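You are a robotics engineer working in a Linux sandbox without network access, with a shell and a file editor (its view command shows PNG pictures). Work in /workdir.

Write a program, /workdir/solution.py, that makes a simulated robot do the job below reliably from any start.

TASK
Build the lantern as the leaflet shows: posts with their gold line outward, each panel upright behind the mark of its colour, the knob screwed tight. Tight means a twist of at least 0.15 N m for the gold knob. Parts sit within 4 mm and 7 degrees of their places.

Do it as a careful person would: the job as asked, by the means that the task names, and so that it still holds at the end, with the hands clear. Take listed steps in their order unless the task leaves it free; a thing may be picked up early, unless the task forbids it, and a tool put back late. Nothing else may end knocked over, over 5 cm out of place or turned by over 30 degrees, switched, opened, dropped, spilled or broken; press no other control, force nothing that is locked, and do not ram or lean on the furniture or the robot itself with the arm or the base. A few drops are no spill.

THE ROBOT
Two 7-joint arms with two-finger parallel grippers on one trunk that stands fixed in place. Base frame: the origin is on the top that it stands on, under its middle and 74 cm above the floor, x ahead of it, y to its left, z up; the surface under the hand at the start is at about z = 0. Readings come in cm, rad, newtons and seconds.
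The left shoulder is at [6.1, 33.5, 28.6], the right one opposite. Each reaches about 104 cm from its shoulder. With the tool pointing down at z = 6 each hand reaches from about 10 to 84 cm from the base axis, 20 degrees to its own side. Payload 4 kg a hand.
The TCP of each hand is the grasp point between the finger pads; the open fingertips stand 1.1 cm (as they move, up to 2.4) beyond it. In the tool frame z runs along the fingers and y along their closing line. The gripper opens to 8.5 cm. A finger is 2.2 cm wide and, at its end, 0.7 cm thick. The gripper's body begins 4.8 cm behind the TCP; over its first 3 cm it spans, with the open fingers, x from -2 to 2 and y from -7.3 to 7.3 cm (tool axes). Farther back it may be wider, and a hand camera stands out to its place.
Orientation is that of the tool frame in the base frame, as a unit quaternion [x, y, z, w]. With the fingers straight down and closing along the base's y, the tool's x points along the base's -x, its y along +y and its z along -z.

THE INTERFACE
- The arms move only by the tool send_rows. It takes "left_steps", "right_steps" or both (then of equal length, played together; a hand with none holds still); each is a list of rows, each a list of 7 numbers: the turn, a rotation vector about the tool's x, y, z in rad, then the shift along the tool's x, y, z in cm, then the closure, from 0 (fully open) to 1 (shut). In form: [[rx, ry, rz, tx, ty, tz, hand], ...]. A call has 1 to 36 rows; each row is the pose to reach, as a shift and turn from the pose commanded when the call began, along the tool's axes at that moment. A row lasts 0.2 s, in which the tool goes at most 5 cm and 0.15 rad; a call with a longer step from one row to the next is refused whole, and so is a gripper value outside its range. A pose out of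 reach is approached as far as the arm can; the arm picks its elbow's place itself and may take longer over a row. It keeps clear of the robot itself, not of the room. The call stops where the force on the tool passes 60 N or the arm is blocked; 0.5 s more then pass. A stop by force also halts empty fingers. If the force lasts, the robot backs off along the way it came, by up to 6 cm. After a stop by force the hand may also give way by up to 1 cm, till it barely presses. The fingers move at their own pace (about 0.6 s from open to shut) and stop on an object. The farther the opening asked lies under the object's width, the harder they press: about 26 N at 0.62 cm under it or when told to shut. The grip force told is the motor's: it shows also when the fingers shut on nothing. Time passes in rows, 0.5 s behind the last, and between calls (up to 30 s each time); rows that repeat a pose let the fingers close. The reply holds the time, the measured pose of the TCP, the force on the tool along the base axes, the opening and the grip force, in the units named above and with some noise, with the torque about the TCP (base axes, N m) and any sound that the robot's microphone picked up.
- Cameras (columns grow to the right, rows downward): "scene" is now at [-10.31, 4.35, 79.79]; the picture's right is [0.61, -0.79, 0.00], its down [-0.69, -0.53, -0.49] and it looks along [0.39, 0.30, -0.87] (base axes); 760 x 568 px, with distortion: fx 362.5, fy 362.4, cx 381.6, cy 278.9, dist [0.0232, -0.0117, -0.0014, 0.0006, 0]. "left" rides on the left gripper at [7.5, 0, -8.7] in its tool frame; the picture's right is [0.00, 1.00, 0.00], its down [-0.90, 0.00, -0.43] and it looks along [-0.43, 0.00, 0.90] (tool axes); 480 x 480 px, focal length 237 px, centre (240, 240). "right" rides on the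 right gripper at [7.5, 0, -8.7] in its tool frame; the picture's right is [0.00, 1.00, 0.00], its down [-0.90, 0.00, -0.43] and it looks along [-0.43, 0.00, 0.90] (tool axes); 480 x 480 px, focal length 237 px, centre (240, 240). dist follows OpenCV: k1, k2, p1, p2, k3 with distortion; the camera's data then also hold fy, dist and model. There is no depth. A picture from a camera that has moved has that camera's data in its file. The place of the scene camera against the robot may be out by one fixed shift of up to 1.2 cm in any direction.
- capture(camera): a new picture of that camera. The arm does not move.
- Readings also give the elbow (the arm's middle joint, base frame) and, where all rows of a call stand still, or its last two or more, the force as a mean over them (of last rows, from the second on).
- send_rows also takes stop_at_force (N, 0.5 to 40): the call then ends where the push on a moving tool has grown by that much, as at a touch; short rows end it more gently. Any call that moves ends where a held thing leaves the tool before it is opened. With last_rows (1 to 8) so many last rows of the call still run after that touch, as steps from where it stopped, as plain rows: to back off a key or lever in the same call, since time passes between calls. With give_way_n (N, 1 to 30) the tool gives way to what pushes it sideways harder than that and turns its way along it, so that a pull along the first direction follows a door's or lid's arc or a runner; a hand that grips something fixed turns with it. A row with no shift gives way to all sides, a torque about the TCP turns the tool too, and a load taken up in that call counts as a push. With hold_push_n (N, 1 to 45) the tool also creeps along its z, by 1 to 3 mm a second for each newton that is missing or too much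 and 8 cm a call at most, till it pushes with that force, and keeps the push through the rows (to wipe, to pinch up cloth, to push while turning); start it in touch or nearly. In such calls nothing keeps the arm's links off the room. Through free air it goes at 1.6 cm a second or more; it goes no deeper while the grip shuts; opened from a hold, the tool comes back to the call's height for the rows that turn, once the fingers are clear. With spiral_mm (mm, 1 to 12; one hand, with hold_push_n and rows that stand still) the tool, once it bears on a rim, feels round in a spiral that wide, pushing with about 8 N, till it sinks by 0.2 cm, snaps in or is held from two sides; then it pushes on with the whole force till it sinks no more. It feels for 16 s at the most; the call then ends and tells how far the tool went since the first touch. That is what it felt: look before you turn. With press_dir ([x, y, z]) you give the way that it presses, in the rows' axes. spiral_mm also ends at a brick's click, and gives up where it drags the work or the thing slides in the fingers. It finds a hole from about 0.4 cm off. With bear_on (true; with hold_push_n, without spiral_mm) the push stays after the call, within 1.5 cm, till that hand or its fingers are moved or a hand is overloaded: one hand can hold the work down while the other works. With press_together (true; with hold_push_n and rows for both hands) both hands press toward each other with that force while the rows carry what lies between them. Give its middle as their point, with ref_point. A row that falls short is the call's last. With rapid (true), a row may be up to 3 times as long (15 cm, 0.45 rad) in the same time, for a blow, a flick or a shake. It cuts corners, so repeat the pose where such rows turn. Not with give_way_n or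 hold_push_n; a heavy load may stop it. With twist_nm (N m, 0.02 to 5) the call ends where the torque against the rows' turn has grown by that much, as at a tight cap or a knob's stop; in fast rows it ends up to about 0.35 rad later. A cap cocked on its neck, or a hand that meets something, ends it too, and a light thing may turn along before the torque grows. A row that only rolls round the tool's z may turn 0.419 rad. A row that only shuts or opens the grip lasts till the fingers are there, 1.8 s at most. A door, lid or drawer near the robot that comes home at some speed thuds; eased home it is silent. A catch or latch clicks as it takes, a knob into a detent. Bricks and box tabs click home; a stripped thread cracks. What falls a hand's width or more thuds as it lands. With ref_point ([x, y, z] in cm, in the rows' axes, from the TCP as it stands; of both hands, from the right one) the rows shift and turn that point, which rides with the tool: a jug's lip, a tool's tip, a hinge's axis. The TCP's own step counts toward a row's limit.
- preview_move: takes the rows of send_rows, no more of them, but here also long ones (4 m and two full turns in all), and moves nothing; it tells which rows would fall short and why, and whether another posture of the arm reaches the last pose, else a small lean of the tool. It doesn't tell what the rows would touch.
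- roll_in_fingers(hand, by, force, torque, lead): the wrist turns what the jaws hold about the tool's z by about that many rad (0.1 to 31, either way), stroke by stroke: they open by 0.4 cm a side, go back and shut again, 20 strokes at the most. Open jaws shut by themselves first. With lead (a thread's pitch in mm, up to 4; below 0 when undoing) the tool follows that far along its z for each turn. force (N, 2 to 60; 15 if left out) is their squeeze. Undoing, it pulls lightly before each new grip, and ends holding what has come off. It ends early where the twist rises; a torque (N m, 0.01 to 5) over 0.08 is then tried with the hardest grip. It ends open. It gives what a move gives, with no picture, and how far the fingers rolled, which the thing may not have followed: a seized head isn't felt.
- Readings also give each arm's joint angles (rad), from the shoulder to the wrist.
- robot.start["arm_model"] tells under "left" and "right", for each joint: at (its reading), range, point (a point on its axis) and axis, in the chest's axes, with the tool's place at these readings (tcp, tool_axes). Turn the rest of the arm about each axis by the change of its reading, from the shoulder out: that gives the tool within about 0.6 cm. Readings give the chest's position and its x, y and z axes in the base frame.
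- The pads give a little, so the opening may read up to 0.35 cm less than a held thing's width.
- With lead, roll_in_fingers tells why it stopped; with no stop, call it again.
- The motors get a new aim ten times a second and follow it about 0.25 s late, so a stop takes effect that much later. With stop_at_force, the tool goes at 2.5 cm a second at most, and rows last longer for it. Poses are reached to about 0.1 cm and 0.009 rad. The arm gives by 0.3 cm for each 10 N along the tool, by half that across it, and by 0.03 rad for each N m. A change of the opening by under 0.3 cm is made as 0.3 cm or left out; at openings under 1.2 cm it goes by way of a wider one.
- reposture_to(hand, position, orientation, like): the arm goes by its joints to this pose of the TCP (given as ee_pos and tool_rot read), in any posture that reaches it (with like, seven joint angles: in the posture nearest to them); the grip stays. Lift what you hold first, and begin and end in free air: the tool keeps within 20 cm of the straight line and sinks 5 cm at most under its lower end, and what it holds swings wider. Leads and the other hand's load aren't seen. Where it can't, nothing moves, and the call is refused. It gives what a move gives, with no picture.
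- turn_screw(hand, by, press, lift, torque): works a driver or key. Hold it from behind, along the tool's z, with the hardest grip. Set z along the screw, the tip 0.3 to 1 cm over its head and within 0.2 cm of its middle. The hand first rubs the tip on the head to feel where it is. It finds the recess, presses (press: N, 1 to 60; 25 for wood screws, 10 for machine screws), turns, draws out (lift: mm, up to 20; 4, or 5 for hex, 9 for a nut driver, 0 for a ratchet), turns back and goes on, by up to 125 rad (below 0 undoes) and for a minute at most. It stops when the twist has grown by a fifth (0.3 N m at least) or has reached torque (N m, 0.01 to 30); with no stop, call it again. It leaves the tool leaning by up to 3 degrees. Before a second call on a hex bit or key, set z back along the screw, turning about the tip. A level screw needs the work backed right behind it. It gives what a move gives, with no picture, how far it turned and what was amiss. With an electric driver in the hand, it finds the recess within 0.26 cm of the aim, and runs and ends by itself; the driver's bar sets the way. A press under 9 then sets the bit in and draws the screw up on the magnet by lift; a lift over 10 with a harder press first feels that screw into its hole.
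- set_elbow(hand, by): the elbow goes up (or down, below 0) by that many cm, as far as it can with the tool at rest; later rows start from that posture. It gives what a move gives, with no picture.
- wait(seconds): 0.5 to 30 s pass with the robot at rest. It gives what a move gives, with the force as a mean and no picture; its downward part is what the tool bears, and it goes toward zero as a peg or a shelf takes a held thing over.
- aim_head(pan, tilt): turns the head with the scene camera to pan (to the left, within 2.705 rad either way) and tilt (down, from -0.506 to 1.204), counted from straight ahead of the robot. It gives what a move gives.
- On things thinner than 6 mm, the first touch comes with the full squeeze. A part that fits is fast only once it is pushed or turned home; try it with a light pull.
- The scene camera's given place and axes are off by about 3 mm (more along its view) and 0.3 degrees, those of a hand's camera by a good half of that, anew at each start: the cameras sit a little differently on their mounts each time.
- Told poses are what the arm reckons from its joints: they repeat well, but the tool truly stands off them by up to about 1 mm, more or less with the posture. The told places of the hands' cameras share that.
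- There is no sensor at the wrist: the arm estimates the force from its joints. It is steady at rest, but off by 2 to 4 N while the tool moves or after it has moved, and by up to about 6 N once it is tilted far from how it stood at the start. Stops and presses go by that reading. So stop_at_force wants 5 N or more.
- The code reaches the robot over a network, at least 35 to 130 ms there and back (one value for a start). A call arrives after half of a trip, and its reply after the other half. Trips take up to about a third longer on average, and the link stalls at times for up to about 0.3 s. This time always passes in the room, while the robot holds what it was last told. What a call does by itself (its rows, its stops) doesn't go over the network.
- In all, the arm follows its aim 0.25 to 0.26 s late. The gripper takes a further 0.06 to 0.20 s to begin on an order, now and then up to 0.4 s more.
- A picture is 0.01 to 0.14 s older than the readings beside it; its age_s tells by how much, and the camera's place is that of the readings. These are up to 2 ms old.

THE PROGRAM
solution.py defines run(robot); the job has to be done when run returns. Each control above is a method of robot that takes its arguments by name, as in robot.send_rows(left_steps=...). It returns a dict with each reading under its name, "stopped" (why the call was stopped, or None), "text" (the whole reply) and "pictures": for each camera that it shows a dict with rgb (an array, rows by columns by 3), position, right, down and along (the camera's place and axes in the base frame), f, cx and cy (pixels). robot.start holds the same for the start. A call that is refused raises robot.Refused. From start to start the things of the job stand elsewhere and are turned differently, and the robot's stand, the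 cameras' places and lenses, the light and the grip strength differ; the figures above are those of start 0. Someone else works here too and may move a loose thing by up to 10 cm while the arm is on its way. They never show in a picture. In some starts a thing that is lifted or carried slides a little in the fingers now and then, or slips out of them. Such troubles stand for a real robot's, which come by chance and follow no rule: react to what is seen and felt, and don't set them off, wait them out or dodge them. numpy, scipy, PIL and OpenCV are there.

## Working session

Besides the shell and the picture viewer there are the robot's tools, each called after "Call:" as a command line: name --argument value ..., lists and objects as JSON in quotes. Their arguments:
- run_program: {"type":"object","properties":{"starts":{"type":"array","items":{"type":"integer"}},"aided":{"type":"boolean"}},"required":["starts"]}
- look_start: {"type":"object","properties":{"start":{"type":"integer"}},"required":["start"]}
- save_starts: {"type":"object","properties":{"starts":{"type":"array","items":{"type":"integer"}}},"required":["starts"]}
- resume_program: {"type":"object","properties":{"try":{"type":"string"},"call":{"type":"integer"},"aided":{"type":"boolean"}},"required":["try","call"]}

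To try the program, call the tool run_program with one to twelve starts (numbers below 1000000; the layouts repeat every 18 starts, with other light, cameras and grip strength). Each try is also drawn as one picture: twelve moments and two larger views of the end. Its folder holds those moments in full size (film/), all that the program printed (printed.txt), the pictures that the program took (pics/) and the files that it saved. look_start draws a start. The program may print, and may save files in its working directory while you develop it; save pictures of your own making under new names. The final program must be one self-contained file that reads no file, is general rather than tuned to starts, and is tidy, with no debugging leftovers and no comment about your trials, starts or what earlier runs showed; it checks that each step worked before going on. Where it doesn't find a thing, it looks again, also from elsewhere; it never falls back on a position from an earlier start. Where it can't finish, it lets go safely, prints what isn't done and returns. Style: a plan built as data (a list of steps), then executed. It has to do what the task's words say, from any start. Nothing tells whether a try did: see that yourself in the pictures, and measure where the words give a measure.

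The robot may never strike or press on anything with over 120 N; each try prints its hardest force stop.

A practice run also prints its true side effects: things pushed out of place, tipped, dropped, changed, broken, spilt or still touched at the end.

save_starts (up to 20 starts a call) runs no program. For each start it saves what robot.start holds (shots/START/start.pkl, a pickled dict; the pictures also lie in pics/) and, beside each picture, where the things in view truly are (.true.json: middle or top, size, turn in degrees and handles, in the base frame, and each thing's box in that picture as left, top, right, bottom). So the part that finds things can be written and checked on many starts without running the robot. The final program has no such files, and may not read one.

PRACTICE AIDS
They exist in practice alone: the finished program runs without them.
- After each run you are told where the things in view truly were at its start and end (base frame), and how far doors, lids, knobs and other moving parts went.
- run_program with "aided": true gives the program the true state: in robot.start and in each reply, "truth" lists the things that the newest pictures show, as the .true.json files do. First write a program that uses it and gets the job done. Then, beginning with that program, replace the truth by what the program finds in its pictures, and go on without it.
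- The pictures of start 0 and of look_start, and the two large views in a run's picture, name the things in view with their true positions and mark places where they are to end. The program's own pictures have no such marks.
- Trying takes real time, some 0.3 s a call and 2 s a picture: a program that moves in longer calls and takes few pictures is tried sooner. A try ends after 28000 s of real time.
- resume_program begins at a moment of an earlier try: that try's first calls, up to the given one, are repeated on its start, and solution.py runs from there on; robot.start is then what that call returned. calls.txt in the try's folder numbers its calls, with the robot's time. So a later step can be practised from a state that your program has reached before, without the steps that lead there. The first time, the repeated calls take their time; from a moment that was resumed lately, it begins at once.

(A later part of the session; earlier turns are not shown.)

```bash
cd /workdir; cat src/e_plan.py
```

```text
# ---------------------------------------------------------------- planning grips and paths

Handling = namedtuple("Handling", "width opening rise yaws leans spots rolls lying", defaults=[(0,), False])
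Grasp = namedtuple("Grasp", "pose cost")
Move = namedtuple("Move", "cost part goal handling grasp pick_angles place_angles")

# Per kind: its width in the fingers, their opening beforehand, how high it is lifted straight up, the ways
# the fingers may close and lean in degrees, and spots (sideways, lowest finger corner, fingertip overhang).
LEANS = (0, 10, -10, 18, -18, 25, -25, 32, -32, 40, -40)
HANDLING = {
    "lamp": Handling(3.85, 5.8, 5.0, range(0, 360, 20), (0, 20, -20, 36, 40, -56, -62), ((0, 0.35, 1.0),)),
    "post": Handling(1.55, 3.0, 15.5, (90, 270), LEANS, ((-0.16, 9.7, 1.0), (-0.16, 10.4, 1.0))),
    "panel": Handling(6.2, 7.2, 12.5, (90, 270), LEANS, ((0, 8.5, 1.0),)),
    "crown": Handling(3.45, 5.5, 4.0, range(0, 360, 60), (0, 12, -12, 24, -24, -36, -46, -55, -62), ((0, 1.05, 0.8),)),
    "roof": Handling(2.9, 5.0, 4.0, range(0, 360, 30), (0, 12, -12, -24, -36), ((0, 3.42, 0.7),)),
    "knob": Handling(2.75, 4.6, 5.0, range(0, 360, 30), (0,), ((0, 0.4, 0.45),)),
}
# Grips that serve only to put a part somewhere else. For a lying part a spot is that of the pads'
# deepest corner: sideways, along the part's axis, and beyond that axis.
SLANTS, SQUARE = (45, -45, 35, -35, 55, -55, 65, -65), (90, -90, 70, -70, 110, -110, 45, -45, 135, -135)
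REGRIPS = {
    "foot": [Handling(0.6, 3.0, 1.5, range(0, 360, 30), (0, -15, 15, -30, 30), ((0, 15.5, 1.0),))],
    "lamp": [Handling(3.85, 5.2, 3.0, range(0, 360, 15), (*LEANS, -48, -56, -62), ((0, 1.3, 1.0),)),
             Handling(3.1, 4.1, 3.0, range(0, 360, 5), (0, *range(-16, -32, -2)), ((0, 3.1, 0.5),), (0, 8, -8, 16, -16))],
    "post": [Handling(1.95, 3.8, 6.0, range(0, 360, 30), SLANTS, tuple(product([-0.1], (9.0, 7.0), (0.75, 0.36))), lying=True)],
    "panel": [Handling(6.2, 7.2, 12.5, (90, 270), (*SLANTS, *LEANS), ((0, 8.5, 1.0),)),
              Handling(6.2, 7.2, 6.0, (90, 270), SLANTS, ((0, 8.5, 0.07), (0, 6.5, 0.07)), lying=True)],
    "crown": [HANDLING["crown"]],
    "roof": [HANDLING["roof"]],
    "knob": [Handling(2.75, 4.6, 4.0, range(0, 360, 18), (20, -20, 45, -45), ((0, 0.22, 0.45),))],
}
# Grips that serve only to lay a fallen part down in a better way.
FLAT_GRIPS = {
    "lamp": Handling(3.85, 5.2, 4.0, range(0, 360, 15), SQUARE, ((0, 1.4, 1.0),), lying=True),
    "post": Handling(1.95, 3.8, 6.0, range(0, 360, 30), SQUARE, tuple(product([-0.1], (6.8, 9.6, 4.0), (0.75, 0.36))), lying=True),
    "panel": Handling(6.2, 7.2, 6.0, (90, 270), SQUARE, tuple(product([0], (5.4, 7.5, 3.3, 9.3, 1.5), (0.07,))), lying=True),
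    "knob": Handling(2.75, 4.6, 4.0, range(0, 360, 18), SQUARE, ((0, 0.8, 0.9),), lying=True),
}
BACK_OFF = 7.0
NEEDED = np.array([0.12] * 2 + [0.3] * 6 + [0.4, 0.6, 0.6, 0.6, 0.8, 0.8])


@lru_cache(None)
def grasps(handling):
    """The tool's poses on a part, in the part's own frame."""
    found = []
    for yaw, lean, roll, spot in product(handling.yaws, handling.leans, handling.rolls, handling.spots):
        (side, along, depth), slant, tip = spot, lean * DEG, fingertip(handling.width)
        if handling.lying:
            pose = (shift(side, 0, along) @ spin(Z, yaw * DEG) @ shift(depth * np.sign(lean)) @ pointing_down(0, slant)
                    @ shift(1.1 * np.sign(lean * (90 - abs(lean))), 0, -tip))
        else:
            pose = (shift(side, 0, along + depth * np.cos(slant) + 1.1 * abs(np.sin(slant))) @ pointing_down(yaw * DEG, slant)
                    @ spin(X, roll * DEG) @ shift(z=depth - tip))
        found.append(Grasp(pose, ((abs(lean) - handling.leans[0]) / 25) ** 2 + abs(roll) / 5 + 0.4 * handling.spots.index(spot)))
    return found


def tube(a, b, radius):
    """Points on an upright or slanting column from a to b."""
    ring = [radius * np.array([np.cos(angle), np.sin(angle), 0]) for angle in np.arange(12) * np.pi / 6]
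    return (np.linspace(a, b, int(norm(np.subtract(b, a)) / 2) + 2)[:, None] + ring).reshape(-1, 3)


class Space:
    """The room that the things and the robot's own parts leave for the arm."""

    def __init__(self, chain, fixed, things):
        self.chain = chain
        self.points = np.concatenate([fixed] + [moved(thing.pose, thing.shape.skin) for thing in things])
        self.tall = self.points[self.points[:, 2] > 10][::3]

    def gaps(self, pose, solid, extra=np.zeros((0, 3))):
        """The room round each piece of a solid, up to 4 cm."""
        near = self.points[norm(self.points - moved(pose, solid.middle), axis=1) < solid.radius + 4]
        local = moved(inv(pose), np.r_[near, extra])
        local = local[((local > solid.low - 4) & (local < solid.high + 4)).all(1)]
        above_table = np.minimum.reduceat(moved(pose, solid.corners)[:, 2], solid.first_corners)
        return np.minimum(solid.distances(local).min(0, initial=4), above_table)

    def room(self, angles, width, load=None):
        """The least room round the hand, and round the forearm and the load."""
        pose, joints, _ = self.chain.forward(angles)
        upper_arm = tube(joints[1], joints[3], 5.5)
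        forearm = np.linspace(joints[3], joints[5], 7)[1:]
        tall = self.tall[norm(self.tall - forearm[3], axis=1) < 25]
        rest = min(norm(tall[:, None] - forearm, axis=2).min(initial=10), forearm[:, 2].min()) - 5
        if load:
            rest = min(rest, self.gaps(pose @ load.pose, load.part.shape.solid, upper_arm).min())
        return self.gaps(pose, hand(width), upper_arm).min(), rest

    def strain(self, angles):
        """How awkward a posture is: near the joints' ends, twisted, or with a straight wrist."""
        spare = np.minimum(angles - self.chain.low, self.chain.high - angles)
        return (3 * (ramp(spare, 0.45, 0.1) ** 2).sum() + 3 * ramp(abs(angles[5]), 0.45, 0.1)
                + abs(angles[2]) + ramp(abs(angles[4]), 1.2, 2.5))

    def follow(self, stops):
        """Cost and best posture at the first of some (pose, opening) stops, for going on to all the others."""
        options = []
        for swivel in (0, 0.4, -0.4, 0.8, -0.8, 1.2, -1.2):
            for first in self.chain.postures(stops[0][0], swivel):
                postures = [self.chain.reach(pose, first) for pose, _ in stops]
                if all(angles is not None for angles in postures):
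                    options.append((max(map(self.strain, postures)) + abs(np.array(postures) - first).max(), postures))
            if options and min(cost for cost, _ in options) < abs(swivel) + 0.6:
                break
        crowding = 0
        for pose, width in stops if options else ():
            ratio = self.gaps(pose, hand(width)) / NEEDED
            if ratio.min() < 1:
                return np.inf, None
            crowding = max(crowding, 2 * (ramp(ratio, 3, 1) ** 2).sum())
        for cost, postures in sorted(options, key=lambda option: option[0]):
            rooms = [self.room(self.chain.exact(stops[i][0], postures[i]), stops[i][1]) for i in (0, -1)]
            if (np.array(rooms) > (0.05, 1)).all():
                return cost + crowding, postures[0]
        return np.inf, None

    def access(self, pose, handling, rise):
        """Cost and posture for coming to a pose with open fingers and for lifting the part from there."""
        if pose[2, 2] > -0.3:
            return np.inf, None
        return self.follow([(pose @ shift(z=-back), handling.opening) for back in (0, 2.5, BACK_OFF)]
                           + [(shift(z=up) @ pose, handling.width) for up in (0, rise / 3, rise)])

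    def route(self, start, goal, width, load):
        """Postures that lead clear of everything from one posture to another, by a short and low way."""
        def room(angles):
            return min(self.room(angles, width, load))

        def exits(angles, swings):
            pose = self.chain.forward(angles)[0]
            out = pose[:2, 3] - self.chain.base
            ways = [shift(*(out * (radius / norm(out) - 1)), up)
                    for up, radius in product((0, 4, 10, 18, 28), (norm(out), norm(out) / 2 + 22, 40, 29))]
            found = [q for q in (self.chain.reach(way @ pose, angles) for way in ways[1:]) if q is not None]
            return [q for q in (q + np.eye(7)[0] * swing for q, swing in product(found, swings)) if room(q) > 1.5]

        ends = [(self.chain.forward(angles)[0][:3, 3], room(angles)) for angles in (start, goal)]

        @lru_cache(None)
        def clear(a, b, margin):
            count = int(abs(np.subtract(a, b)) @ (60, 60, 30, 45, 25, 30, 10) / 4) + 2
            for angles in np.random.default_rng(0).permutation(np.linspace(a, b, count)):
                place = self.chain.forward(angles)[0][:3, 3]
                if room(angles) < min(margin, *(min(0.7 * gap, gap - 0.1) + 0.1 * norm(place - end) for end, gap in ends)):
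                    return False
            return True

        def wander(margin):
            """A winding way, from two trees of postures that grow at random till they meet."""
            rng, trees = np.random.default_rng(0), ([[tuple(start)]], [[tuple(goal)]])
            for k in range(1500):
                aim = np.clip(start + (goal - start) * rng.random() + rng.normal(size=7) * 0.6, self.chain.low + 0.1, self.chain.high - 0.1)
                paths = []
                for tree, reach in ((trees[k % 2], 0.4), (trees[1 - k % 2], 1.5)):
                    path = tree[norm([path[-1] for path in tree] - aim, axis=1).argmin()]
                    aim = path[-1] + (aim - path[-1]) * min(1, reach / norm(aim - path[-1]))
                    if not clear(path[-1], tuple(aim), margin):
                        break
                    paths.append(path + [tuple(aim)])
                    tree.append(paths[-1])
                if len(paths) == 2 and np.allclose(paths[0][-1], aim):
                    return paths[0][1:] + paths[1][1:-1]
            return []

        for swings, margin in (((), 3), ((0,), 3), ((0, 0.25, -0.25), 1.8), (None, 1.8)):
            nodes = np.array([start, goal, *(wander(margin) if swings is None else exits(start, swings) + exits(goal, swings))])
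            lengths = norm(nodes[:, None, :4] - nodes[:, :4], axis=2) + 0.15
            while (before := dijkstra(lengths, indices=0, return_predecessors=True)[1])[1] >= 0:
                path = [1]
                while path[0]:
                    path.insert(0, before[path[0]])
                blocked = next(((i, j) for i, j in zip(path, path[1:]) if not clear(tuple(nodes[i]), tuple(nodes[j]), margin)), None)
                if not blocked:
                    return list(nodes[path[1:]])
                lengths[blocked] = 0
        raise NoWay("there is no clear way for the arm")


def choose_moves(parts, places, handling, drop, space_without, variety):
    """A move for each part such that all get one of the places, the easiest first.

    Each place is a list of equally good poses; the part comes down to it from drop above.
    A variety above 0 shuffles the liking for the grips, so that a new try differs from the last.
    """
    spaces, goals, known = [space_without(part) for part in parts], np.array(places), {}

    def access(index, pose, rise):
        key = index, rise, (pose.round(2) + 0.0).tobytes()
        if key not in known:
            known[key] = spaces[index].access(pose, handling, rise)
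        return known[key]

    options = [grasp for grasp in grasps(handling)
               if len(parts) > 1 or access(0, parts[0].pose @ grasp.pose, handling.rise)[1] is not None]
    likings = np.array([grasp.cost for grasp in options]) + variety * np.random.default_rng(variety).random(len(options))
    base = likings + np.array([norm(goals[..., :2, 3] - part.place[:2], axis=-1) / 15 for part in parts])[..., None]
    picks, puts = np.zeros((len(parts), len(options))), np.zeros((*goals.shape[:2], len(options)))
    moves, settled = [], not options
    while not settled:
        total = (picks[:, None, None] + puts + base).reshape(len(parts), len(places), -1)
        moves, settled = [], True
        for i, j in zip(*linear_sum_assignment(np.minimum(total.min(2), 1e3))):
            if np.isinf(total[i, j].min()):
                continue
            variant, k = divmod(total[i, j].argmin(), len(options))
            picks[i, k], pick = access(i, parts[i].pose @ options[k].pose, handling.rise)
            if pick is not None:
                puts[j, variant, k], place = access(0, goals[j, variant] @ options[k].pose, drop)
            cost = picks[i, k] + puts[j, variant, k] + base[i, j, variant, k]
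            if cost < total[i, j].min() + 0.5:
                moves.append(Move(cost, parts[i], goals[j, variant], handling, options[k].pose, pick, place))
            else:
                settled = False
    return sorted(moves, key=lambda move: move.cost)
```

```bash
cd /workdir; cat src/f_room.py
```

```text
# ---------------------------------------------------------------- moving about and looking

KINDS = ["leaflet", "roof", "foot", "crown", "post rack", "carton", "panel rack", "lamp", "knob"]
BYSTANDERS, SMALL = ["leaflet", "carton"], ["lamp", "knob"]
CONTENTS = {"post rack": ("post", POST_SLOTS), "panel rack": ("panel", PANEL_SLOTS)}

# Views from high up: bearing from the arm's base in degrees, distance, lean in degrees.
FIRST_VIEWS = [(100, 30, 0), (65, 30, 0), (55, 36, 30), (25, 36, 30), (20, 30, 0), (-25, 30, 0), (-70, 24, 0)]
FURTHER_VIEWS = [(bearing, distance, 20) for distance in (66, 50) for bearing in (55, 40, 25, 70, 10, 90, -15)]
# How far a pose may be off along and about its axes.
ON_TABLE, ANYHOW, MOUNT_PLAY = (0.5, 0.5, 0, 0, 0, 0.05), (0.5, 0.5, 0.5, 0.06, 0.06, 0.06), (0.2, 0.2, 0.2, 0.004, 0.004, 0.004)


class Observer:
    """Knows where the things are, and takes the hand and its camera round among them."""

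    def __init__(self, robot):
        self.robot = robot
        self.arm, self.idle = Arm(robot, "left"), Arm(robot, "right")
        self.chain = self.arm.chain
        self.mount = np.zeros(6)
        self.things, self.lost, self.overview, self.marks = [], [], [], []
        self.load = self.foot_pose = None

    def all(self, kind):
        return [thing for thing in self.things if thing.kind == kind]

    def the(self, kind):
        return self.all(kind)[0]

    def standing(self, but=()):
        """The things that are not in the hand."""
        return [thing for thing in self.things if thing not in but and not (self.load and thing in self.load.part.group)]

    def space(self, without=None):
        """The room left by the things, the wall behind the leaflet, the camera mast and the other arm."""
        pose, joints, _ = self.idle.chain.forward(self.idle.angles)
        fixed = [tube(self.chain.shoulder * (1, 1, 0), self.chain.shoulder + 4 * Z, 5.2),
                 tube((0, 0, 13), (-16, 0, 75), 4.5), box((-11, 9), 8, (0, 15)).skin(2),
                 tube(pose[:3, 3], joints[5], 10)]
        for leaflet in self.all("leaflet"):
            fixed.append(moved(leaflet.pose, np.array(list(product([-12], range(-60, 61, 3), range(0, 70, 3))))))
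        return Space(self.chain, np.concatenate(fixed), self.standing(without.group if without else ()))

    def travel(self, pose, angles=None):
        """Takes the hand to a pose in free air, round everything known."""
        space = self.space()
        angles = space.follow([(pose, self.arm.opening)])[1] if angles is None else angles
        if angles is None:
            raise NoWay("a place is out of the arm's reach")
        at = self.arm.angles
        route = space.route(at, self.chain.exact(pose, angles), self.arm.opening, self.load)
        for stop in route:
            for between in np.linspace(at, stop, int(abs(stop - at)[:6].max()) + 2)[1:-1]:
                self.arm.swing(between)
            self.arm.swing(stop, pose if stop is route[-1] else None)
            at = stop

    def picture(self, of_load=False):
        """A picture from here; a held part is masked out unless it is what is looked at."""
        picture = Picture(self.robot.capture(camera="left")["pictures"]["left"], self.arm.pose, self.arm.opening, self.mount)
        if self.load:
            self.load.part.move_to(self.arm.pose @ self.load.pose)
            if not of_load:
                picture.free = picture.without([self.load.part], margin=4)
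        return picture

    def view(self, poses):
        """A picture from the first of some poses that the arm can get to, as a list of one or none."""
        for pose in poses:
            with suppress(NoWay):
                self.travel(pose)
                return [self.picture()]
        return []

    def high_view(self, bearing, distance, lean):
        place = shift(*self.chain.base, 42 if distance < 45 else 34) @ spin(Z, bearing * DEG) @ shift(distance)
        return self.view([place @ pointing_down(0, lean * DEG) @ spin(Z, 0.5)])

    def side_view(self, place, side, height, offset=0):
        """A picture of a place from above, with the camera toward one side of it."""
        out = place[:2] - self.chain.base
        ahead = np.r_[out / norm(out), 0]
        return self.view(shift(*(place[:2] + out * (np.clip(norm(out), *span) / norm(out) - 1)), height + up)
                         @ spin(np.cross(ahead, Z), lean * DEG) @ spin(Z, side + turn) @ shift(offset) @ pointing_down(np.pi, 0)
                         for span, lean in (((24, 64), 0), ((32, 72), 20), ((40, 55), 0))
                         for up in (0, 6) for turn in (0, 0.45, -0.45))

    def close_views(self, things, count=2):
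        """Pictures from the best places near the hand for seeing some things."""
        space, start, near, here = self.space(), self.arm.aim, self.arm.angles, self.picture()
        least = min(1.5, 0.8 * min(space.room(near, self.arm.opening, self.load)))

        def worth(way):
            seen = visible_edges(here.imagined(shift(*way) @ start), things, self.standing())[0]
            return len(seen) * np.exp(-norm(way) / 15)

        def free(way):
            for part in (0.25, 0.5, 0.75, 1):
                pose = shift(*way * part) @ start
                angles = self.chain.reach(pose, near)
                if angles is None or min(space.room(self.chain.exact(pose, angles), self.arm.opening, self.load)) < least:
                    return False
            return True

        ways = []
        for way in sorted(np.array(list(product((0, 6, -6, 15, -15), (0, 6, -6, 15, -15), (0, 5)))), key=worth, reverse=True):
            if len(ways) < count and all(norm(way - other) > 5.5 for other in ways) and (not way.any() or free(way)):
                ways.append(way)
        pictures = [here]
        for way in filter(np.any, ways):
            self.arm.go(shift(*way) @ start)
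            pictures.append(self.picture())
            self.arm.go(start)
        return pictures

    def views_round(self, place, height, offset):
        return [picture for side in (0.4, 2.0, 3.5, 5.1) for picture in self.side_view(place, side, height, offset)]

    def find(self, thing, pictures, middle, radius, fallen=False):
        """Searches for a thing round a place, by its colours and then its edges; tells whether it was found."""
        others, tried = self.standing(thing.group), []
        for score, pose in (search_fallen if fallen else search)(thing, pictures, others, middle, radius):
            if score > (0.04 if fallen else 0.35) and len(tried) < 6 and all(norm((pose - other)[:3]) > 1.5 for _, other in tried):
                thing.move_to(pose)
                share = fit(thing, pictures, others + thing.group, 2 * np.array(ANYHOW if fallen else ON_TABLE), shift(*thing.middle),
                            reaches=(10, 8, 6, 4, 2) if thing.kind in (*BYSTANDERS, "panel") else (5, 3, 2, 1.5), members=[thing])
                tried.append((score + share, thing.pose))
        merit, pose = max(tried, key=lambda pair: pair[0], default=(0, thing.pose))
        thing.move_to(pose)
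        return merit > (0.5 if fallen else 0.7 if thing.kind in BYSTANDERS else 1.1)

    def locate(self, thing, pictures):
        """Fits a thing that rests somewhere to pictures; unless it fits very well, searches round about as well."""
        firm = [member for member in thing.group if member is thing or member.kind != "panel"]

        def merit():
            share = fit(thing, pictures, self.standing(), ON_TABLE, shift(*thing.middle), members=firm)
            return share * (agreement(firm, pictures, self.standing()) > 0)

        before = thing.pose
        if merit() < 0.8:
            best_fit(thing, [thing.pose] + ([thing.pose] if self.find(thing, pictures, thing.place, 13) else []), merit)
            nudges = [shift(*way[:3, 0]) for way in turns(spin(Z, heading(thing.pose)), 4)]
            if best_fit(thing, [thing.pose] + [nudge @ thing.pose for nudge in nudges], merit) < 0.4:
                thing.move_to(before)
                raise Trouble(f"the {thing.kind} is not where it was")

    def fit_in_rack(self, part, pictures):
        """Measures how a part stands or leans in its slot; gives the share of its edges seen."""
        leans, play = ((0, 0.05, -0.05), (0.2, 0.05, 0, 0.03, 0, 0.005)) if part.kind == "panel" else ((0,), (0.2, 0.2, 0, 0, 0, 0.02))
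        return best_fit(part, [part.pose @ spin(X, lean) for lean in leans],
                        lambda: fit(part, pictures, self.things, play, reaches=(4, 3, 2, 1.5)))

    def print_match(self, part, pictures):
        """How well a post's gold line or a panel's picture is seen where the part's pose has it."""
        others, found = self.standing([part]), []
        for picture in pictures:
            eye = moved(inv(part.pose), picture.pose[:3, 3])
            if part.kind == "post" and eye[0] > 0.15 * norm(eye):
                strips = moved(part.pose, np.array([[(0.6, y, z) for y in np.linspace(-0.3, 0.3, 9)] for z in np.arange(4, 11, 0.5)]))
                strips = strips[picture.shows(strips[:, 4], others)]
                found += list((picture.sample(picture.pixels(strips)) @ (0, 1, -1)).max(1) / 100) if len(strips) else []
            if part.kind == "panel":
                sign, spots = PANEL_PRINTS[part.colour]
                spots = moved(part.pose, np.array([(x * np.sign(eye[1]), 0.2 * np.sign(eye[1]), z) for x, z in spots]))
                spots = spots[picture.shows(spots, others)]
                found += list(sign * self.colour_at(spots, [picture], []) @ (1, -1, 0) + (sign < 0)) if len(spots) else []
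        return np.median(found or [0.25])

    def tell_apart(self, part, changes, pictures, play):
        """Finds which of some turns of a part agrees best with its edges and its print; gives the share of edges seen."""
        def edges():
            return fit(part, pictures, self.standing([part]) + [part], play, part.pose @ shift(*part.shape.solid.middle), reaches=(3, 2, 1.5))

        best_fit(part, [part.pose @ change for change in changes], lambda: edges() + self.print_match(part, pictures))
        return edges()

    def examine(self, part):
        """Measures a part that may lie any way from close by; tells whether it is there."""
        pictures = self.views_round(part.middle, part.middle[2] + 17, 4)
        fit(part, pictures, self.standing([part]) + [part], ANYHOW, shift(*part.middle), reaches=(8, 5, 3, 2))
        share = self.tell_apart(part, part.shape.likenesses, pictures, ANYHOW)
        flat, corners = part.laid_flat(part.shape.hull.planes), part.shape.solid.corners
        if norm(moved(flat, corners) - moved(part.pose, corners), axis=1).max() < 0.45:
            part.move_to(flat)
        return share > 0.4 and agreement([part], pictures, self.standing([part]) + [part]) > 0

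    def colour_at(self, points, pictures, around):
        """The logarithms of red, green and blue at those points that the pictures show."""
        shown = [(picture, points[picture.shows(points, around)]) for picture in pictures]
        colours = [picture.sample(picture.pixels(some[:, None]))[:, 0] for picture, some in shown if len(some)]
        if not colours:
            raise Trouble("a colour can't be seen")
        return np.log(np.concatenate(colours) + 4)

    def red_or_cream(self, patches, pictures):
        """Sorts six patches of points into three red and three cream ones."""
        reds = np.array([np.median(self.colour_at(patch, pictures, self.standing()) @ (1, -1, 0)) for patch in patches])
        if np.diff(np.sort(reds)).argmax() != 2:
            raise Trouble("red and cream can't be told apart")
        return ["red" if red > np.median(reds) else "cream" for red in reds]

    def look_again(self):
        """Checks from high up that each thing is still where it was, and looks for the lost parts."""
        self.arm.grip(OPEN)
        self.overview = [picture for view in FIRST_VIEWS for picture in self.high_view(*view)]
        for thing in self.standing():
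            if not thing.holder and thing.kind not in BYSTANDERS:
                with suppress(Trouble):
                    self.locate(thing, self.overview)
        while self.lost:
            self.find_lost(*self.lost[-1])
            self.things += self.lost.pop()[0].group

    def lose(self, part, likely=()):
        """Notes that a part is no longer known to be anywhere, with the (pose, holder) pairs where it may be."""
        part.put_on(None)
        for thing in part.group:
            self.things.remove(thing)
        self.lost.append((part, likely))

    def find_lost(self, part, likely):
        """Looks for a part in the likely (pose, holder) places, then round where it was last seen, then everywhere."""
        last, around = part.pose, self.things + part.group
        pictures = self.views_round(part.middle, 30, 7)
        for pose, holder in likely:
            part.move_to(pose)
            share = fit(part, pictures, around, (0.1, 0.1, 0.1, 0.01, 0.01, 0.02), reaches=(2, 1.5))
            if share > 0.6 and agreement([part], pictures, around) > 0.25:
                part.move_to(pose)
                return part.put_on(holder)
        for (some, radius), fallen in product(((pictures, 22), (pictures + self.overview, 60)), (False, True)):
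            if self.find(part, some, last[:3, 3], radius, fallen) and (not fallen or self.examine(part)):
                return
        part.move_to(last)
        raise Trouble(f"the {part.kind} is lost")

    # ---- steps

    def park_idle_arm(self):
        """Draws the right hand up and back, out of the left arm's way."""
        pose = shift(z=36 - self.idle.aim[2, 3]) @ self.idle.aim
        self.idle.go(pose)
        out = pose[:2, 3] - self.idle.chain.base
        self.idle.go(shift(*(out * (20 / norm(out) - 1))) @ pose)

    def survey(self):
        """Finds every thing, going to further views while one is missing."""
        self.arm.go(shift(z=max(0, 38 - self.arm.aim[2, 3])) @ self.arm.aim)
        self.arm.grip(OPEN)
        self.things = []
        self.overview = [picture for view in FIRST_VIEWS for picture in self.high_view(*view)]
        for view in [*FURTHER_VIEWS, None]:
            for kind in KINDS:
                if not self.all(kind):
                    thing = Thing(kind, np.eye(4))
                    content, slots = CONTENTS.get(kind, (None, []))
                    for slot in slots:
                        Thing(content, slot, thing)
                    areas = [(foot.place, 35) for foot in self.all("foot") if kind in SMALL] + [(self.chain.base + (35, 10), 68)]
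                    if any(self.find(thing, self.overview, *area) for area in areas):
                        self.things += thing.group
            missing = [kind for kind in KINDS if kind not in BYSTANDERS and not self.all(kind)]
            if not missing:
                return
            self.overview += self.high_view(*view) if view else []
        raise Trouble("not found: " + ", ".join(missing))

    def read_foot(self):
        """Corrects the camera's mount from views all round the foot, and reads the marks' colours."""
        foot = self.the("foot")
        out = foot.place[:2] - self.chain.base
        pictures = [picture for side, height in ((2.4, 27), (0.8, 27), (-0.8, 27), (-2.4, 27), (-2.4, 36), (0.8, 36))
                    for picture in self.side_view(foot.place, np.arctan2(out[1], out[0]) + side, height)]
        if len(pictures) < 3:
            raise Trouble("the foot can't be seen from enough sides")
        self.locate(foot, pictures)
        fit(foot, pictures, self.things, ON_TABLE, mount_play=MOUNT_PLAY)
        self.foot_pose = foot.pose
        mark = np.array([(7.24, y, FOOT_TOP) for y in (-1, 0, 1)])
        self.marks = self.red_or_cream([moved(foot.pose @ side, mark) for side in SIDES], pictures)

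    def both_sides(self, rack, across):
        """Measures a rack in pictures from two opposite sides."""
        pictures = [picture for side in (across, across + np.pi)
                    for picture in self.side_view(rack.place, heading(rack.pose) + side, 24, offset=4)]
        self.locate(rack, pictures)
        return pictures

    def read_posts(self):
        """Finds the side of each post that bears the gold line."""
        rack = self.the("post rack")
        pictures = self.both_sides(rack, 0)
        for post in rack.load:
            self.tell_apart(post, turns(np.eye(4), 2), pictures, (0.1, 0.1, 0, 0, 0, 0.02))

    def read_panels(self):
        """Tells the red panels from the cream ones."""
        rack = self.the("panel rack")
        pictures = self.both_sides(rack, np.pi / 2)
        for panel in rack.load:
            self.fit_in_rack(panel, pictures)
        faces = np.array(list(product((-2.2, -1.8, 1.8, 2.2), (-0.3, 0.3), range(3, 10))))
        colours = self.red_or_cream([moved(panel.pose, faces) for panel in rack.load], pictures + self.overview)
        for panel, colour in zip(rack.load, colours):
            panel.colour = colour
```

```bash
cd /workdir; cat src/g_build.py
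```

```text
# ---------------------------------------------------------------- handling the parts

Load = namedtuple("Load", "part pose move home holder")
Fitting = namedtuple("Fitting", "kind colour seats descent")
# Heights above the place where a part is let go: from where it comes down, where it begins to enter,
# and below which it finds the rest of its way alone; fall is how far it then still has to slide.
Descent = namedtuple("Descent", "drop entry free fall", defaults=[0])

ON_TO_TOP, INTO_RACK = Descent(3, 0, 0.7), Descent(12.5, 1.6, 0.8)
POKES = [(0, 0)] + [(r * np.cos(a), r * np.sin(a)) for r, n in ((0.1, 4), (0.2, 8), (0.33, 10), (0.48, 12))
                    for a in np.arange(n) * 2 * np.pi / n]
IN_HAND = (0.3, 0.05, 0.5, 0.005, 0.04, 0.02)
THREAD_PITCH_MM, SNUG_NM, TIGHT_NM, LAST_TURN = 1.0, 0.12, 0.2, 0.7


class Builder(Observer):
    """Takes the parts to their places."""

    def __init__(self, robot):
        super().__init__(robot)
        self.way_out = None
        self.variety = 0

    def moves(self, parts, places, handling, drop):
        return choose_moves(parts, places, handling, drop, self.space, self.variety) if parts and all(places) else []

    # ---- taking up

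    def look_at(self, part):
        """Measures a part that is about to be gripped."""
        pictures, bearer = self.close_views([part]), part.holder or part
        try:
            self.locate(bearer, pictures)
        except Trouble:
            self.lose(bearer, [(bearer.pose, None)])
            raise
        if part.holder and part.holder.kind in CONTENTS and self.fit_in_rack(part, pictures) < 0.4:
            self.lose(part, [(part.pose, part.holder)])
            raise Trouble(f"the {part.kind} is not in its slot")

    def approach(self, move):
        """Brings the open fingers round a part; gives up if it is no longer where the grip was planned for."""
        part, planned = move.part, move.part.pose
        ready = planned @ move.grasp @ shift(z=-BACK_OFF)
        self.travel(ready, self.chain.reach(ready, move.pick_angles))
        self.arm.grip(move.handling.opening)
        self.look_at(part)
        if part.shape.repeat == 0 and tilt(part.pose) < 0.1:
            part.move_to(shift(*part.place) @ spin(Z, heading(planned)))
        change = unscrew(inv(planned) @ part.pose)
        if norm(change[:3]) > 0.8 or norm(change[3:]) > 0.1:
            return False
        self.way_out = ready[:3, 3]
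        self.arm.go(part.pose @ move.grasp, step=1.0, stop_at_force=15)
        return True

    def pinch(self, move):
        self.arm.grip(0)
        width = move.handling.width
        if not max(width - 0.65, width / 2) < self.arm.width < width + 0.3:
            self.arm.grip(move.handling.opening)
            raise Trouble(f"the fingers did not close on the {move.part.kind} as expected")

    def take(self, move, drop):
        """Grips a part, lifts it and brings it over its goal."""
        part = move.part
        self.pinch(move)
        along_pads = unscrew(inv(self.arm.pose) @ part.pose @ move.grasp) * (1, 0, 1, 0, 1, 0)
        self.load = Load(part, screw(along_pads) @ inv(move.grasp), move, part.pose, part.holder)
        self.arm.held = self.arm.width
        part.put_on(None)
        self.way_out = self.arm.aim[:3, 3] + move.handling.rise * Z
        self.arm.go(shift(z=min(2.5, move.handling.rise / 2)) @ self.arm.aim, step=0.7)
        self.back_out()
        above = shift(z=drop) @ move.goal @ move.grasp
        self.travel(above, self.chain.reach(above, move.place_angles))

    def back_out(self):
        """Leaves a tight place by the way that the hand came."""
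        place, self.way_out = self.way_out, None
        if place is not None:
            self.arm.go_to(place)

    # ---- setting down

    def measure_load(self):
        """Corrects where the held part sits in the fingers."""
        part, picture = self.load.part, self.picture(of_load=True)
        best_fit(part, [shift(z=-slide) @ part.pose for slide in (0, 0.4, 0.8)],
                 lambda: fit(part, [picture], [part], IN_HAND, self.arm.pose, reaches=(8, 5, 3, 2, 1.5, 1.5)))
        self.load = self.load._replace(pose=inv(self.arm.pose) @ part.pose)

    def lower(self, goal, descent):
        """Brings the held part straight down to its place, feeling for the way in where it catches."""
        def height():
            return (self.arm.pose @ self.load.pose)[2, 3] - goal[2, 3]

        self.measure_load()
        self.way_out = self.arm.aim[:3, 3]
        start = deepest = descent.entry + 0.8
        middle, poke = np.zeros(2), 0
        while poke < len(POKES):
            line = shift(*(middle + POKES[poke])) @ goal @ inv(self.load.pose)
            self.arm.go(shift(z=start) @ line)
            self.arm.line(shift(z=0 if descent.fall else -0.8) @ line, step=0.15, stop_at_force=7)
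            reached = height()
            if reached < descent.free:
                return
            self.arm.go(shift(z=reached + 0.6) @ line)
            self.measure_load()
            start = height()
            if reached < deepest - 0.3:
                middle, poke, deepest = middle + POKES[poke], 0, reached
            poke += 1
        raise Trouble(f"the {self.load.part.kind} does not go into its place")

    def hand_over(self, goal, holder):
        """Notes that the held part now stands at its goal."""
        load, self.load, self.arm.held = self.load, None, 0
        load.part.move_to(goal)
        load.part.put_on(holder)
        self.way_out = (self.arm.aim @ shift(z=-BACK_OFF))[:3, 3]

    def let_go(self, goal, holder=None):
        opening = self.load.move.handling.opening
        self.hand_over(goal, holder)
        self.arm.grip(opening)
        self.back_out()

    def check_seated(self, part):
        """Measures a part that has been let go against its seat."""
        pictures = self.close_views([part])
        self.locate(part.holder, pictures)
        seat = part.pose
        share = fit(part, pictures, self.things, (0.1, 0.1, 0.3, 0.02, 0.02, 0.03))
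        miss = unscrew(inv(seat) @ part.pose)
        part.move_to(seat)
        if share < 0.3 or norm(miss[:3]) > 0.4 or norm(miss[3:]) > 7 * DEG:
            self.lose(part, [(seat, part.holder)])
            raise Trouble(f"the {part.kind} does not sit in its place")

    # ---- moving a part to where it can be gripped well

    def bare_spots(self, part, radius, span):
        """Places on the bare table for a part, the roomiest and nearest first."""
        grid = np.array([xy for xy in product(range(-70, 71, 2), repeat=2) if span[0] <= np.hypot(*xy) <= span[1]]) + self.chain.base
        rooms = cKDTree(self.space(part).points[:, :2]).query(grid)[0] - radius
        disc = np.concatenate([tube((0, 0, 0), (0, 0, 0), r)[:12] for r in (radius / 2, radius + 2.5)])
        points = disc + np.c_[grid, np.zeros(len(grid))][:, None]
        bare = norm(points[..., :2] - part.middle[:2], axis=-1) < part.shape.solid.radius + 2.5
        for picture in self.overview:
            v, u, seen = picture.cells(points, picture.free)
            bare |= seen & (picture.maps[v, u, 0] > 0.5)
        costs = np.where(bare.all(1) & (rooms > 1), norm(grid - part.place[:2], axis=1) / 5 - np.minimum(rooms, 10), np.inf)
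        spots = []
        for i in np.argsort(costs):
            if len(spots) < 4 and costs[i] < costs.min() + 1 + self.variety and all(norm(grid[i] - spot) > 5 for spot in spots):
                spots.append(grid[i])
        return spots

    def standing_places(self, part, span):
        """Where a part may be stood for a new grip, each place a list of poses: a bare spot or, for a panel, a slot."""
        if part.kind == "panel":
            rack = self.the("panel rack")
            return [turns(rack.pose @ slot, 2) for slot in PANEL_SLOTS
                    if all(norm((rack.pose @ slot)[:3, 3] - panel.place) > 1 for panel in rack.load)]
        spots = self.bare_spots(part, norm(part.shape.solid.corners[:, :2], axis=1).max(), span)
        return [turns(shift(*spot) @ spin(Z, heading(part.pose)), 1 if part.kind == "foot" else 12) for spot in spots]

    def beds(self, part):
        """Poses in which a part may be laid for a new grip; a panel goes on the post rack, its top jutting out."""
        solid, planes = part.shape.solid, part.shape.hull.planes
        if part.kind == "panel":
            flat = shift(-PANEL_HEIGHT / 2 - 1.8, 0, POST_RACK[2] + 0.2) @ spin(Y, np.pi / 2) @ spin(Z, np.pi / 2)
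            return [bed for k, side in enumerate(turns(self.the("post rack").pose, 4))
                    for bed in turns(side @ shift(POST_RACK[k % 2] / 2) @ flat, 2)]
        if part.kind not in FLAT_GRIPS or tilt(part.pose) < 0.3:
            return []
        flat = part.laid_flat(planes[abs(planes[:, 2]) < 0.01])
        flat = spin(Z, -np.arctan2(flat[1, 2], flat[0, 2])) @ shift(*-moved(flat, solid.middle)[:2]) @ flat
        return [side @ flat for spot in self.bare_spots(part, solid.radius + 2, (40, 56))[:2] for side in turns(shift(*spot), 6)]

    def regrip(self, part, onward, span):
        """The first of one or two moves after which onward finds a move for the part; with holder and descent."""
        holder, descent = (self.the("panel rack"), INTO_RACK) if part.kind == "panel" else (None, ON_TO_TOP)

        def first(goals, handlings, drop):
            return next((moves[0] for moves in (self.moves([part], [goals], handling, drop) for handling in handlings) if moves), None)

        def leads_on(pose, test):
            before, part.pose = part.pose, pose
            found, part.pose = test(), before
            return found

        def stand_up():
            return first(upright, REGRIPS[part.kind], descent.drop)

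        upright = [pose for place in self.standing_places(part, span) if leads_on(place[0], onward) for pose in place]
        if move := stand_up():
            return move, holder, descent
        for test in (onward, stand_up):
            if beds := [bed for bed in self.beds(part) if leads_on(bed, test)]:
                if move := first(beds, (*REGRIPS[part.kind], FLAT_GRIPS[part.kind]), ON_TO_TOP.drop):
                    return move, None, ON_TO_TOP
        return None

    def set_aside(self, part, onward, span=(32, 55)):
        """Brings a part one move nearer to where it can be gripped well; tells whether there is such a move."""
        for _ in range(3):
            if not (plan := self.regrip(part, onward, span)):
                return False
            move, holder, descent = plan
            if self.approach(move):
                self.take(move, descent.drop)
                self.lower(move.goal, descent)
                self.let_go(move.goal, holder)
                if holder or not part.shape.likenesses[1:]:
                    self.look_at(part)
                elif not self.examine(part):
                    self.lose(part)
                    raise Trouble(f"the {part.kind} did not stay where it was put")
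                return True
        raise Trouble(f"the {part.kind} keeps moving")

    def bring(self, fitting):
        """Takes the next loose part of a kind, a fallen one first, down into a free seat; gives the seat's pose."""
        foot, descent = self.the("foot"), fitting.descent
        parts = [part for part in self.all(fitting.kind) if part.holder is not foot and part.colour == fitting.colour]
        taken = [inv(foot.pose) @ part.pose for part in foot.load if part.kind == fitting.kind]
        seats = [poses for poses, mark in zip(fitting.seats, self.marks)
                 if fitting.colour in (None, mark) and all(norm((poses[0] - pose)[:3, 3]) > 2 for pose in taken)]

        def moves_for(*some):
            places = [[shift(z=descent.fall) @ foot.pose @ pose for pose in poses] for poses in seats]
            return self.moves(some, places, HANDLING[fitting.kind], descent.drop)

        for _ in range(7):
            for some in ([part for part in parts if tilt(part.pose) > 0.3], [part for part in parts if tilt(part.pose) <= 0.3]):
                if (moves := moves_for(*some)) or any(self.set_aside(part, partial(moves_for, part)) for part in some):
                    break
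            else:
                self.lose(parts[0], [(parts[0].pose, parts[0].holder)])
                raise Trouble(f"no grip takes the {fitting.kind} off its place")
            if moves and self.approach(moves[0]):
                goal = inv(foot.pose) @ moves[0].goal
                self.take(moves[0], descent.drop)
                if self.foot_has_moved():
                    self.travel(shift(z=descent.drop) @ foot.pose @ goal @ moves[0].grasp)
                    self.foot_has_moved()
                self.lower(foot.pose @ goal, descent)
                return shift(z=-descent.fall) @ foot.pose @ goal
        raise Trouble(f"the {fitting.kind} can't be taken up")

    def foot_has_moved(self):
        """Looks past the held part at the foot; as that hides much, a small change is only partly believed."""
        foot = self.the("foot")
        self.locate(foot, self.close_views([foot]))
        change = unscrew(inv(self.foot_pose) @ foot.pose)
        clear = norm(change[:3]) > 0.35 or norm(change[3:]) > 0.05
        self.foot_pose = self.foot_pose @ screw(change * (1 if clear else 0.2))
        foot.move_to(self.foot_pose)
        return clear

    # ---- the knob

    def roll(self, knob, by, torque):
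        """Rolls the knob down its thread; tells whether it has met that torque."""
        met = self.arm.call("roll_in_fingers", None, hand=self.arm.side, by=by, force=15, lead=THREAD_PITCH_MM, torque=torque)
        self.arm.closure = 1 - self.arm.opening / OPEN
        sunk = self.arm.reply["fingers rolled"] / (2 * np.pi) * THREAD_PITCH_MM / 10
        knob.move_to(shift(z=max(KNOB_SEAT - knob.place[2], -sunk)) @ knob.pose)
        return met

    def turn_home(self, move):
        """Gives the knob its last turn, bearing down on it so that the lantern stays put."""
        self.arm.grip(move.handling.opening)
        if self.arm.angles[6] > 0:
            self.arm.go(self.arm.aim @ spin(Z, -1.5))
        self.pinch(move)
        self.arm.rows([self.arm.aim @ spin(Z, LAST_TURN * part) for part in ramp(np.arange(24), 5, 20)], hold_push_n=9)
        self.arm.grip(move.handling.opening)

    # ---- getting over troubles

    def put_back(self):
        load = self.load
        above = shift(z=load.move.handling.rise) @ load.home @ load.move.grasp
        self.travel(above, self.chain.reach(above, load.move.pick_angles))
        self.lower(load.home, INTO_RACK if load.holder else ON_TO_TOP)
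        self.let_go(load.home, load.holder)

    def free_hand(self):
        """Gets the hand high up with nothing in it."""
        if self.arm.held:
            with suppress(Slipped):
                self.back_out()
                self.put_back()
        if self.load:
            load, self.load = self.load, None
            load.part.move_to(self.arm.pose @ load.pose)
            foot = self.the("foot")
            seats = [foot.pose @ poses[0] for fitting in FITTINGS if fitting.kind == load.part.kind for poses in fitting.seats]
            under = [shift(z=seat[2, 3] - load.move.goal[2, 3]) @ load.move.goal for seat in seats
                     if norm((seat - load.move.goal)[:2, 3]) < 0.5]
            self.lose(load.part, [(load.home, load.holder)] + [(seat, foot) for seat in under])
        self.back_out()
        with suppress(Trouble):
            self.withdraw()

    def recover(self):
        self.variety += 1
        self.free_hand()
        if self.things:
            self.look_again()

    def give_up(self):
        """Sets down whatever is still held, gently, and draws the hand back."""
        with suppress(Trouble):
            self.free_hand()
        with suppress(Trouble):
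            if self.arm.held:
                self.arm.line(shift(z=-(self.arm.aim @ self.load.pose)[2, 3]) @ self.arm.aim, step=0.3, stop_at_force=7)
                self.let_go(self.arm.pose @ self.load.pose)
            self.withdraw()

    # ---- steps

    def position_foot(self):
        """Moves the foot by its rod if it stands too near the arm or too far from it to build on."""
        foot = self.the("foot")
        if not 25 < norm(foot.place[:2] - self.chain.base) < 62:
            self.look_again()
            if not self.set_aside(foot, lambda: True, (27, 60)):
                raise NoWay("there is no room for the foot")
            self.read_foot()

    def assemble(self, fitting, number=1):
        """Sees to it that so many parts of a kind sit in their seats."""
        foot = self.the("foot")
        while sum(part.kind == fitting.kind and part.colour == fitting.colour for part in foot.load) < number:
            seat = self.bring(fitting)
            part = self.load.part
            self.let_go(seat, foot)
            self.check_seated(part)

    def screw_knob(self, fitting):
        """Starts the knob on the rod's thread, runs it down, turns it tight and tries that it holds."""
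        foot, knob = self.the("foot"), self.the("knob")
        if knob.holder is foot:
            moves = self.moves([knob], [[knob.pose]], HANDLING["knob"], 1)
            if not (moves and self.approach(moves[0])):
                raise Trouble("the knob can't be reached")
            move = moves[0]
        else:
            seat = self.bring(fitting)
            move = self.load.move
            self.hand_over(seat, foot)
        if not any(self.roll(knob, 4 * np.pi, SNUG_NM) for _ in range(6)):
            self.back_out()
            self.check_seated(knob)
            raise Trouble("the knob turns without getting tight")
        self.turn_home(move)
        tight = self.roll(knob, 0.3, TIGHT_NM)
        self.back_out()
        knob.move_to(foot.pose @ shift(z=KNOB_SEAT))
        self.check_seated(knob)
        if not tight:
            raise Trouble("the knob is not tight yet")

    def withdraw(self):
        self.arm.go(shift(z=max(0, 34 - self.arm.aim[2, 3])) @ self.arm.aim)


# ---------------------------------------------------------------- the plan

# Seats are in the foot's frame. A panel is let go while the fingers at its edges are still above the posts.
LAMP = Fitting("lamp", None, [turns(shift(z=FOOT_TOP), 18)], Descent(20, ROD_TOP - FOOT_TOP, 1.5))
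POST = Fitting("post", None, [[corner @ shift(z=FOOT_TOP - TENON)] for corner in CORNERS], Descent(5, TENON, 0.7))
RED_PANEL = Fitting("panel", "red", [turns(side @ shift(6.235, 0, FOOT_TOP) @ spin(Z, np.pi / 2), 2) for side in SIDES],
                    Descent(10, 8.2, 3.0, 4.0))
CREAM_PANEL = RED_PANEL._replace(colour="cream")
CROWN = Fitting("crown", None, [turns(shift(z=CROWN_SEAT), 6)], Descent(9.5, ROD_TOP - CROWN_SEAT, 0.4))
ROOF = Fitting("roof", None, [turns(shift(z=ROOF_SEAT), 6)], Descent(7.5, ROD_TOP - ROOF_SEAT, 0.6))
KNOB = Fitting("knob", None, [turns(shift(z=ROD_TOP), 12)], ON_TO_TOP)
FITTINGS = [LAMP, POST, RED_PANEL, CROWN, ROOF, KNOB]

Step = namedtuple("Step", "name action arguments", defaults=[()])
PLAN = [
    Step("park the right arm", Builder.park_idle_arm),
    Step("find the parts", Builder.survey),
    Step("read the foot's marks", Builder.read_foot),
    Step("read the posts' gold lines", Builder.read_posts),
    Step("read the panels' colours", Builder.read_panels),
    Step("put the lamp over the rod", Builder.assemble, [LAMP]),
    Step("have the foot within easy reach", Builder.position_foot),
    *(Step(f"set post {n}", Builder.assemble, [POST, n]) for n in range(1, 7)),
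    *(Step(f"slide in red panel {n}", Builder.assemble, [RED_PANEL, n]) for n in range(1, 4)),
    *(Step(f"slide in cream panel {n}", Builder.assemble, [CREAM_PANEL, n]) for n in range(1, 4)),
    Step("put on the crown", Builder.assemble, [CROWN]),
    Step("put on the roof", Builder.assemble, [ROOF]),
    Step("screw the knob tight", Builder.screw_knob, [KNOB]),
    Step("take the hand clear", Builder.withdraw),
]
TRIES = 6


def carry_out(builder, step):
    """Does one step, getting over its troubles; tells whether it worked."""
    for attempt in range(TRIES):
        try:
            if attempt:
                builder.recover()
            step.action(builder, *step.arguments)
            builder.variety = 0
            return True
        except Trouble as trouble:
            print(f"{step.name}: {trouble}")
    return False


def run(robot):
    builder = Builder(robot)
    for index, step in enumerate(PLAN):
        if not carry_out(builder, step):
            builder.give_up()
            print("Not done:", "; ".join(rest.name for rest in PLAN[index:]))
            return
    print("The lantern is built.")
```

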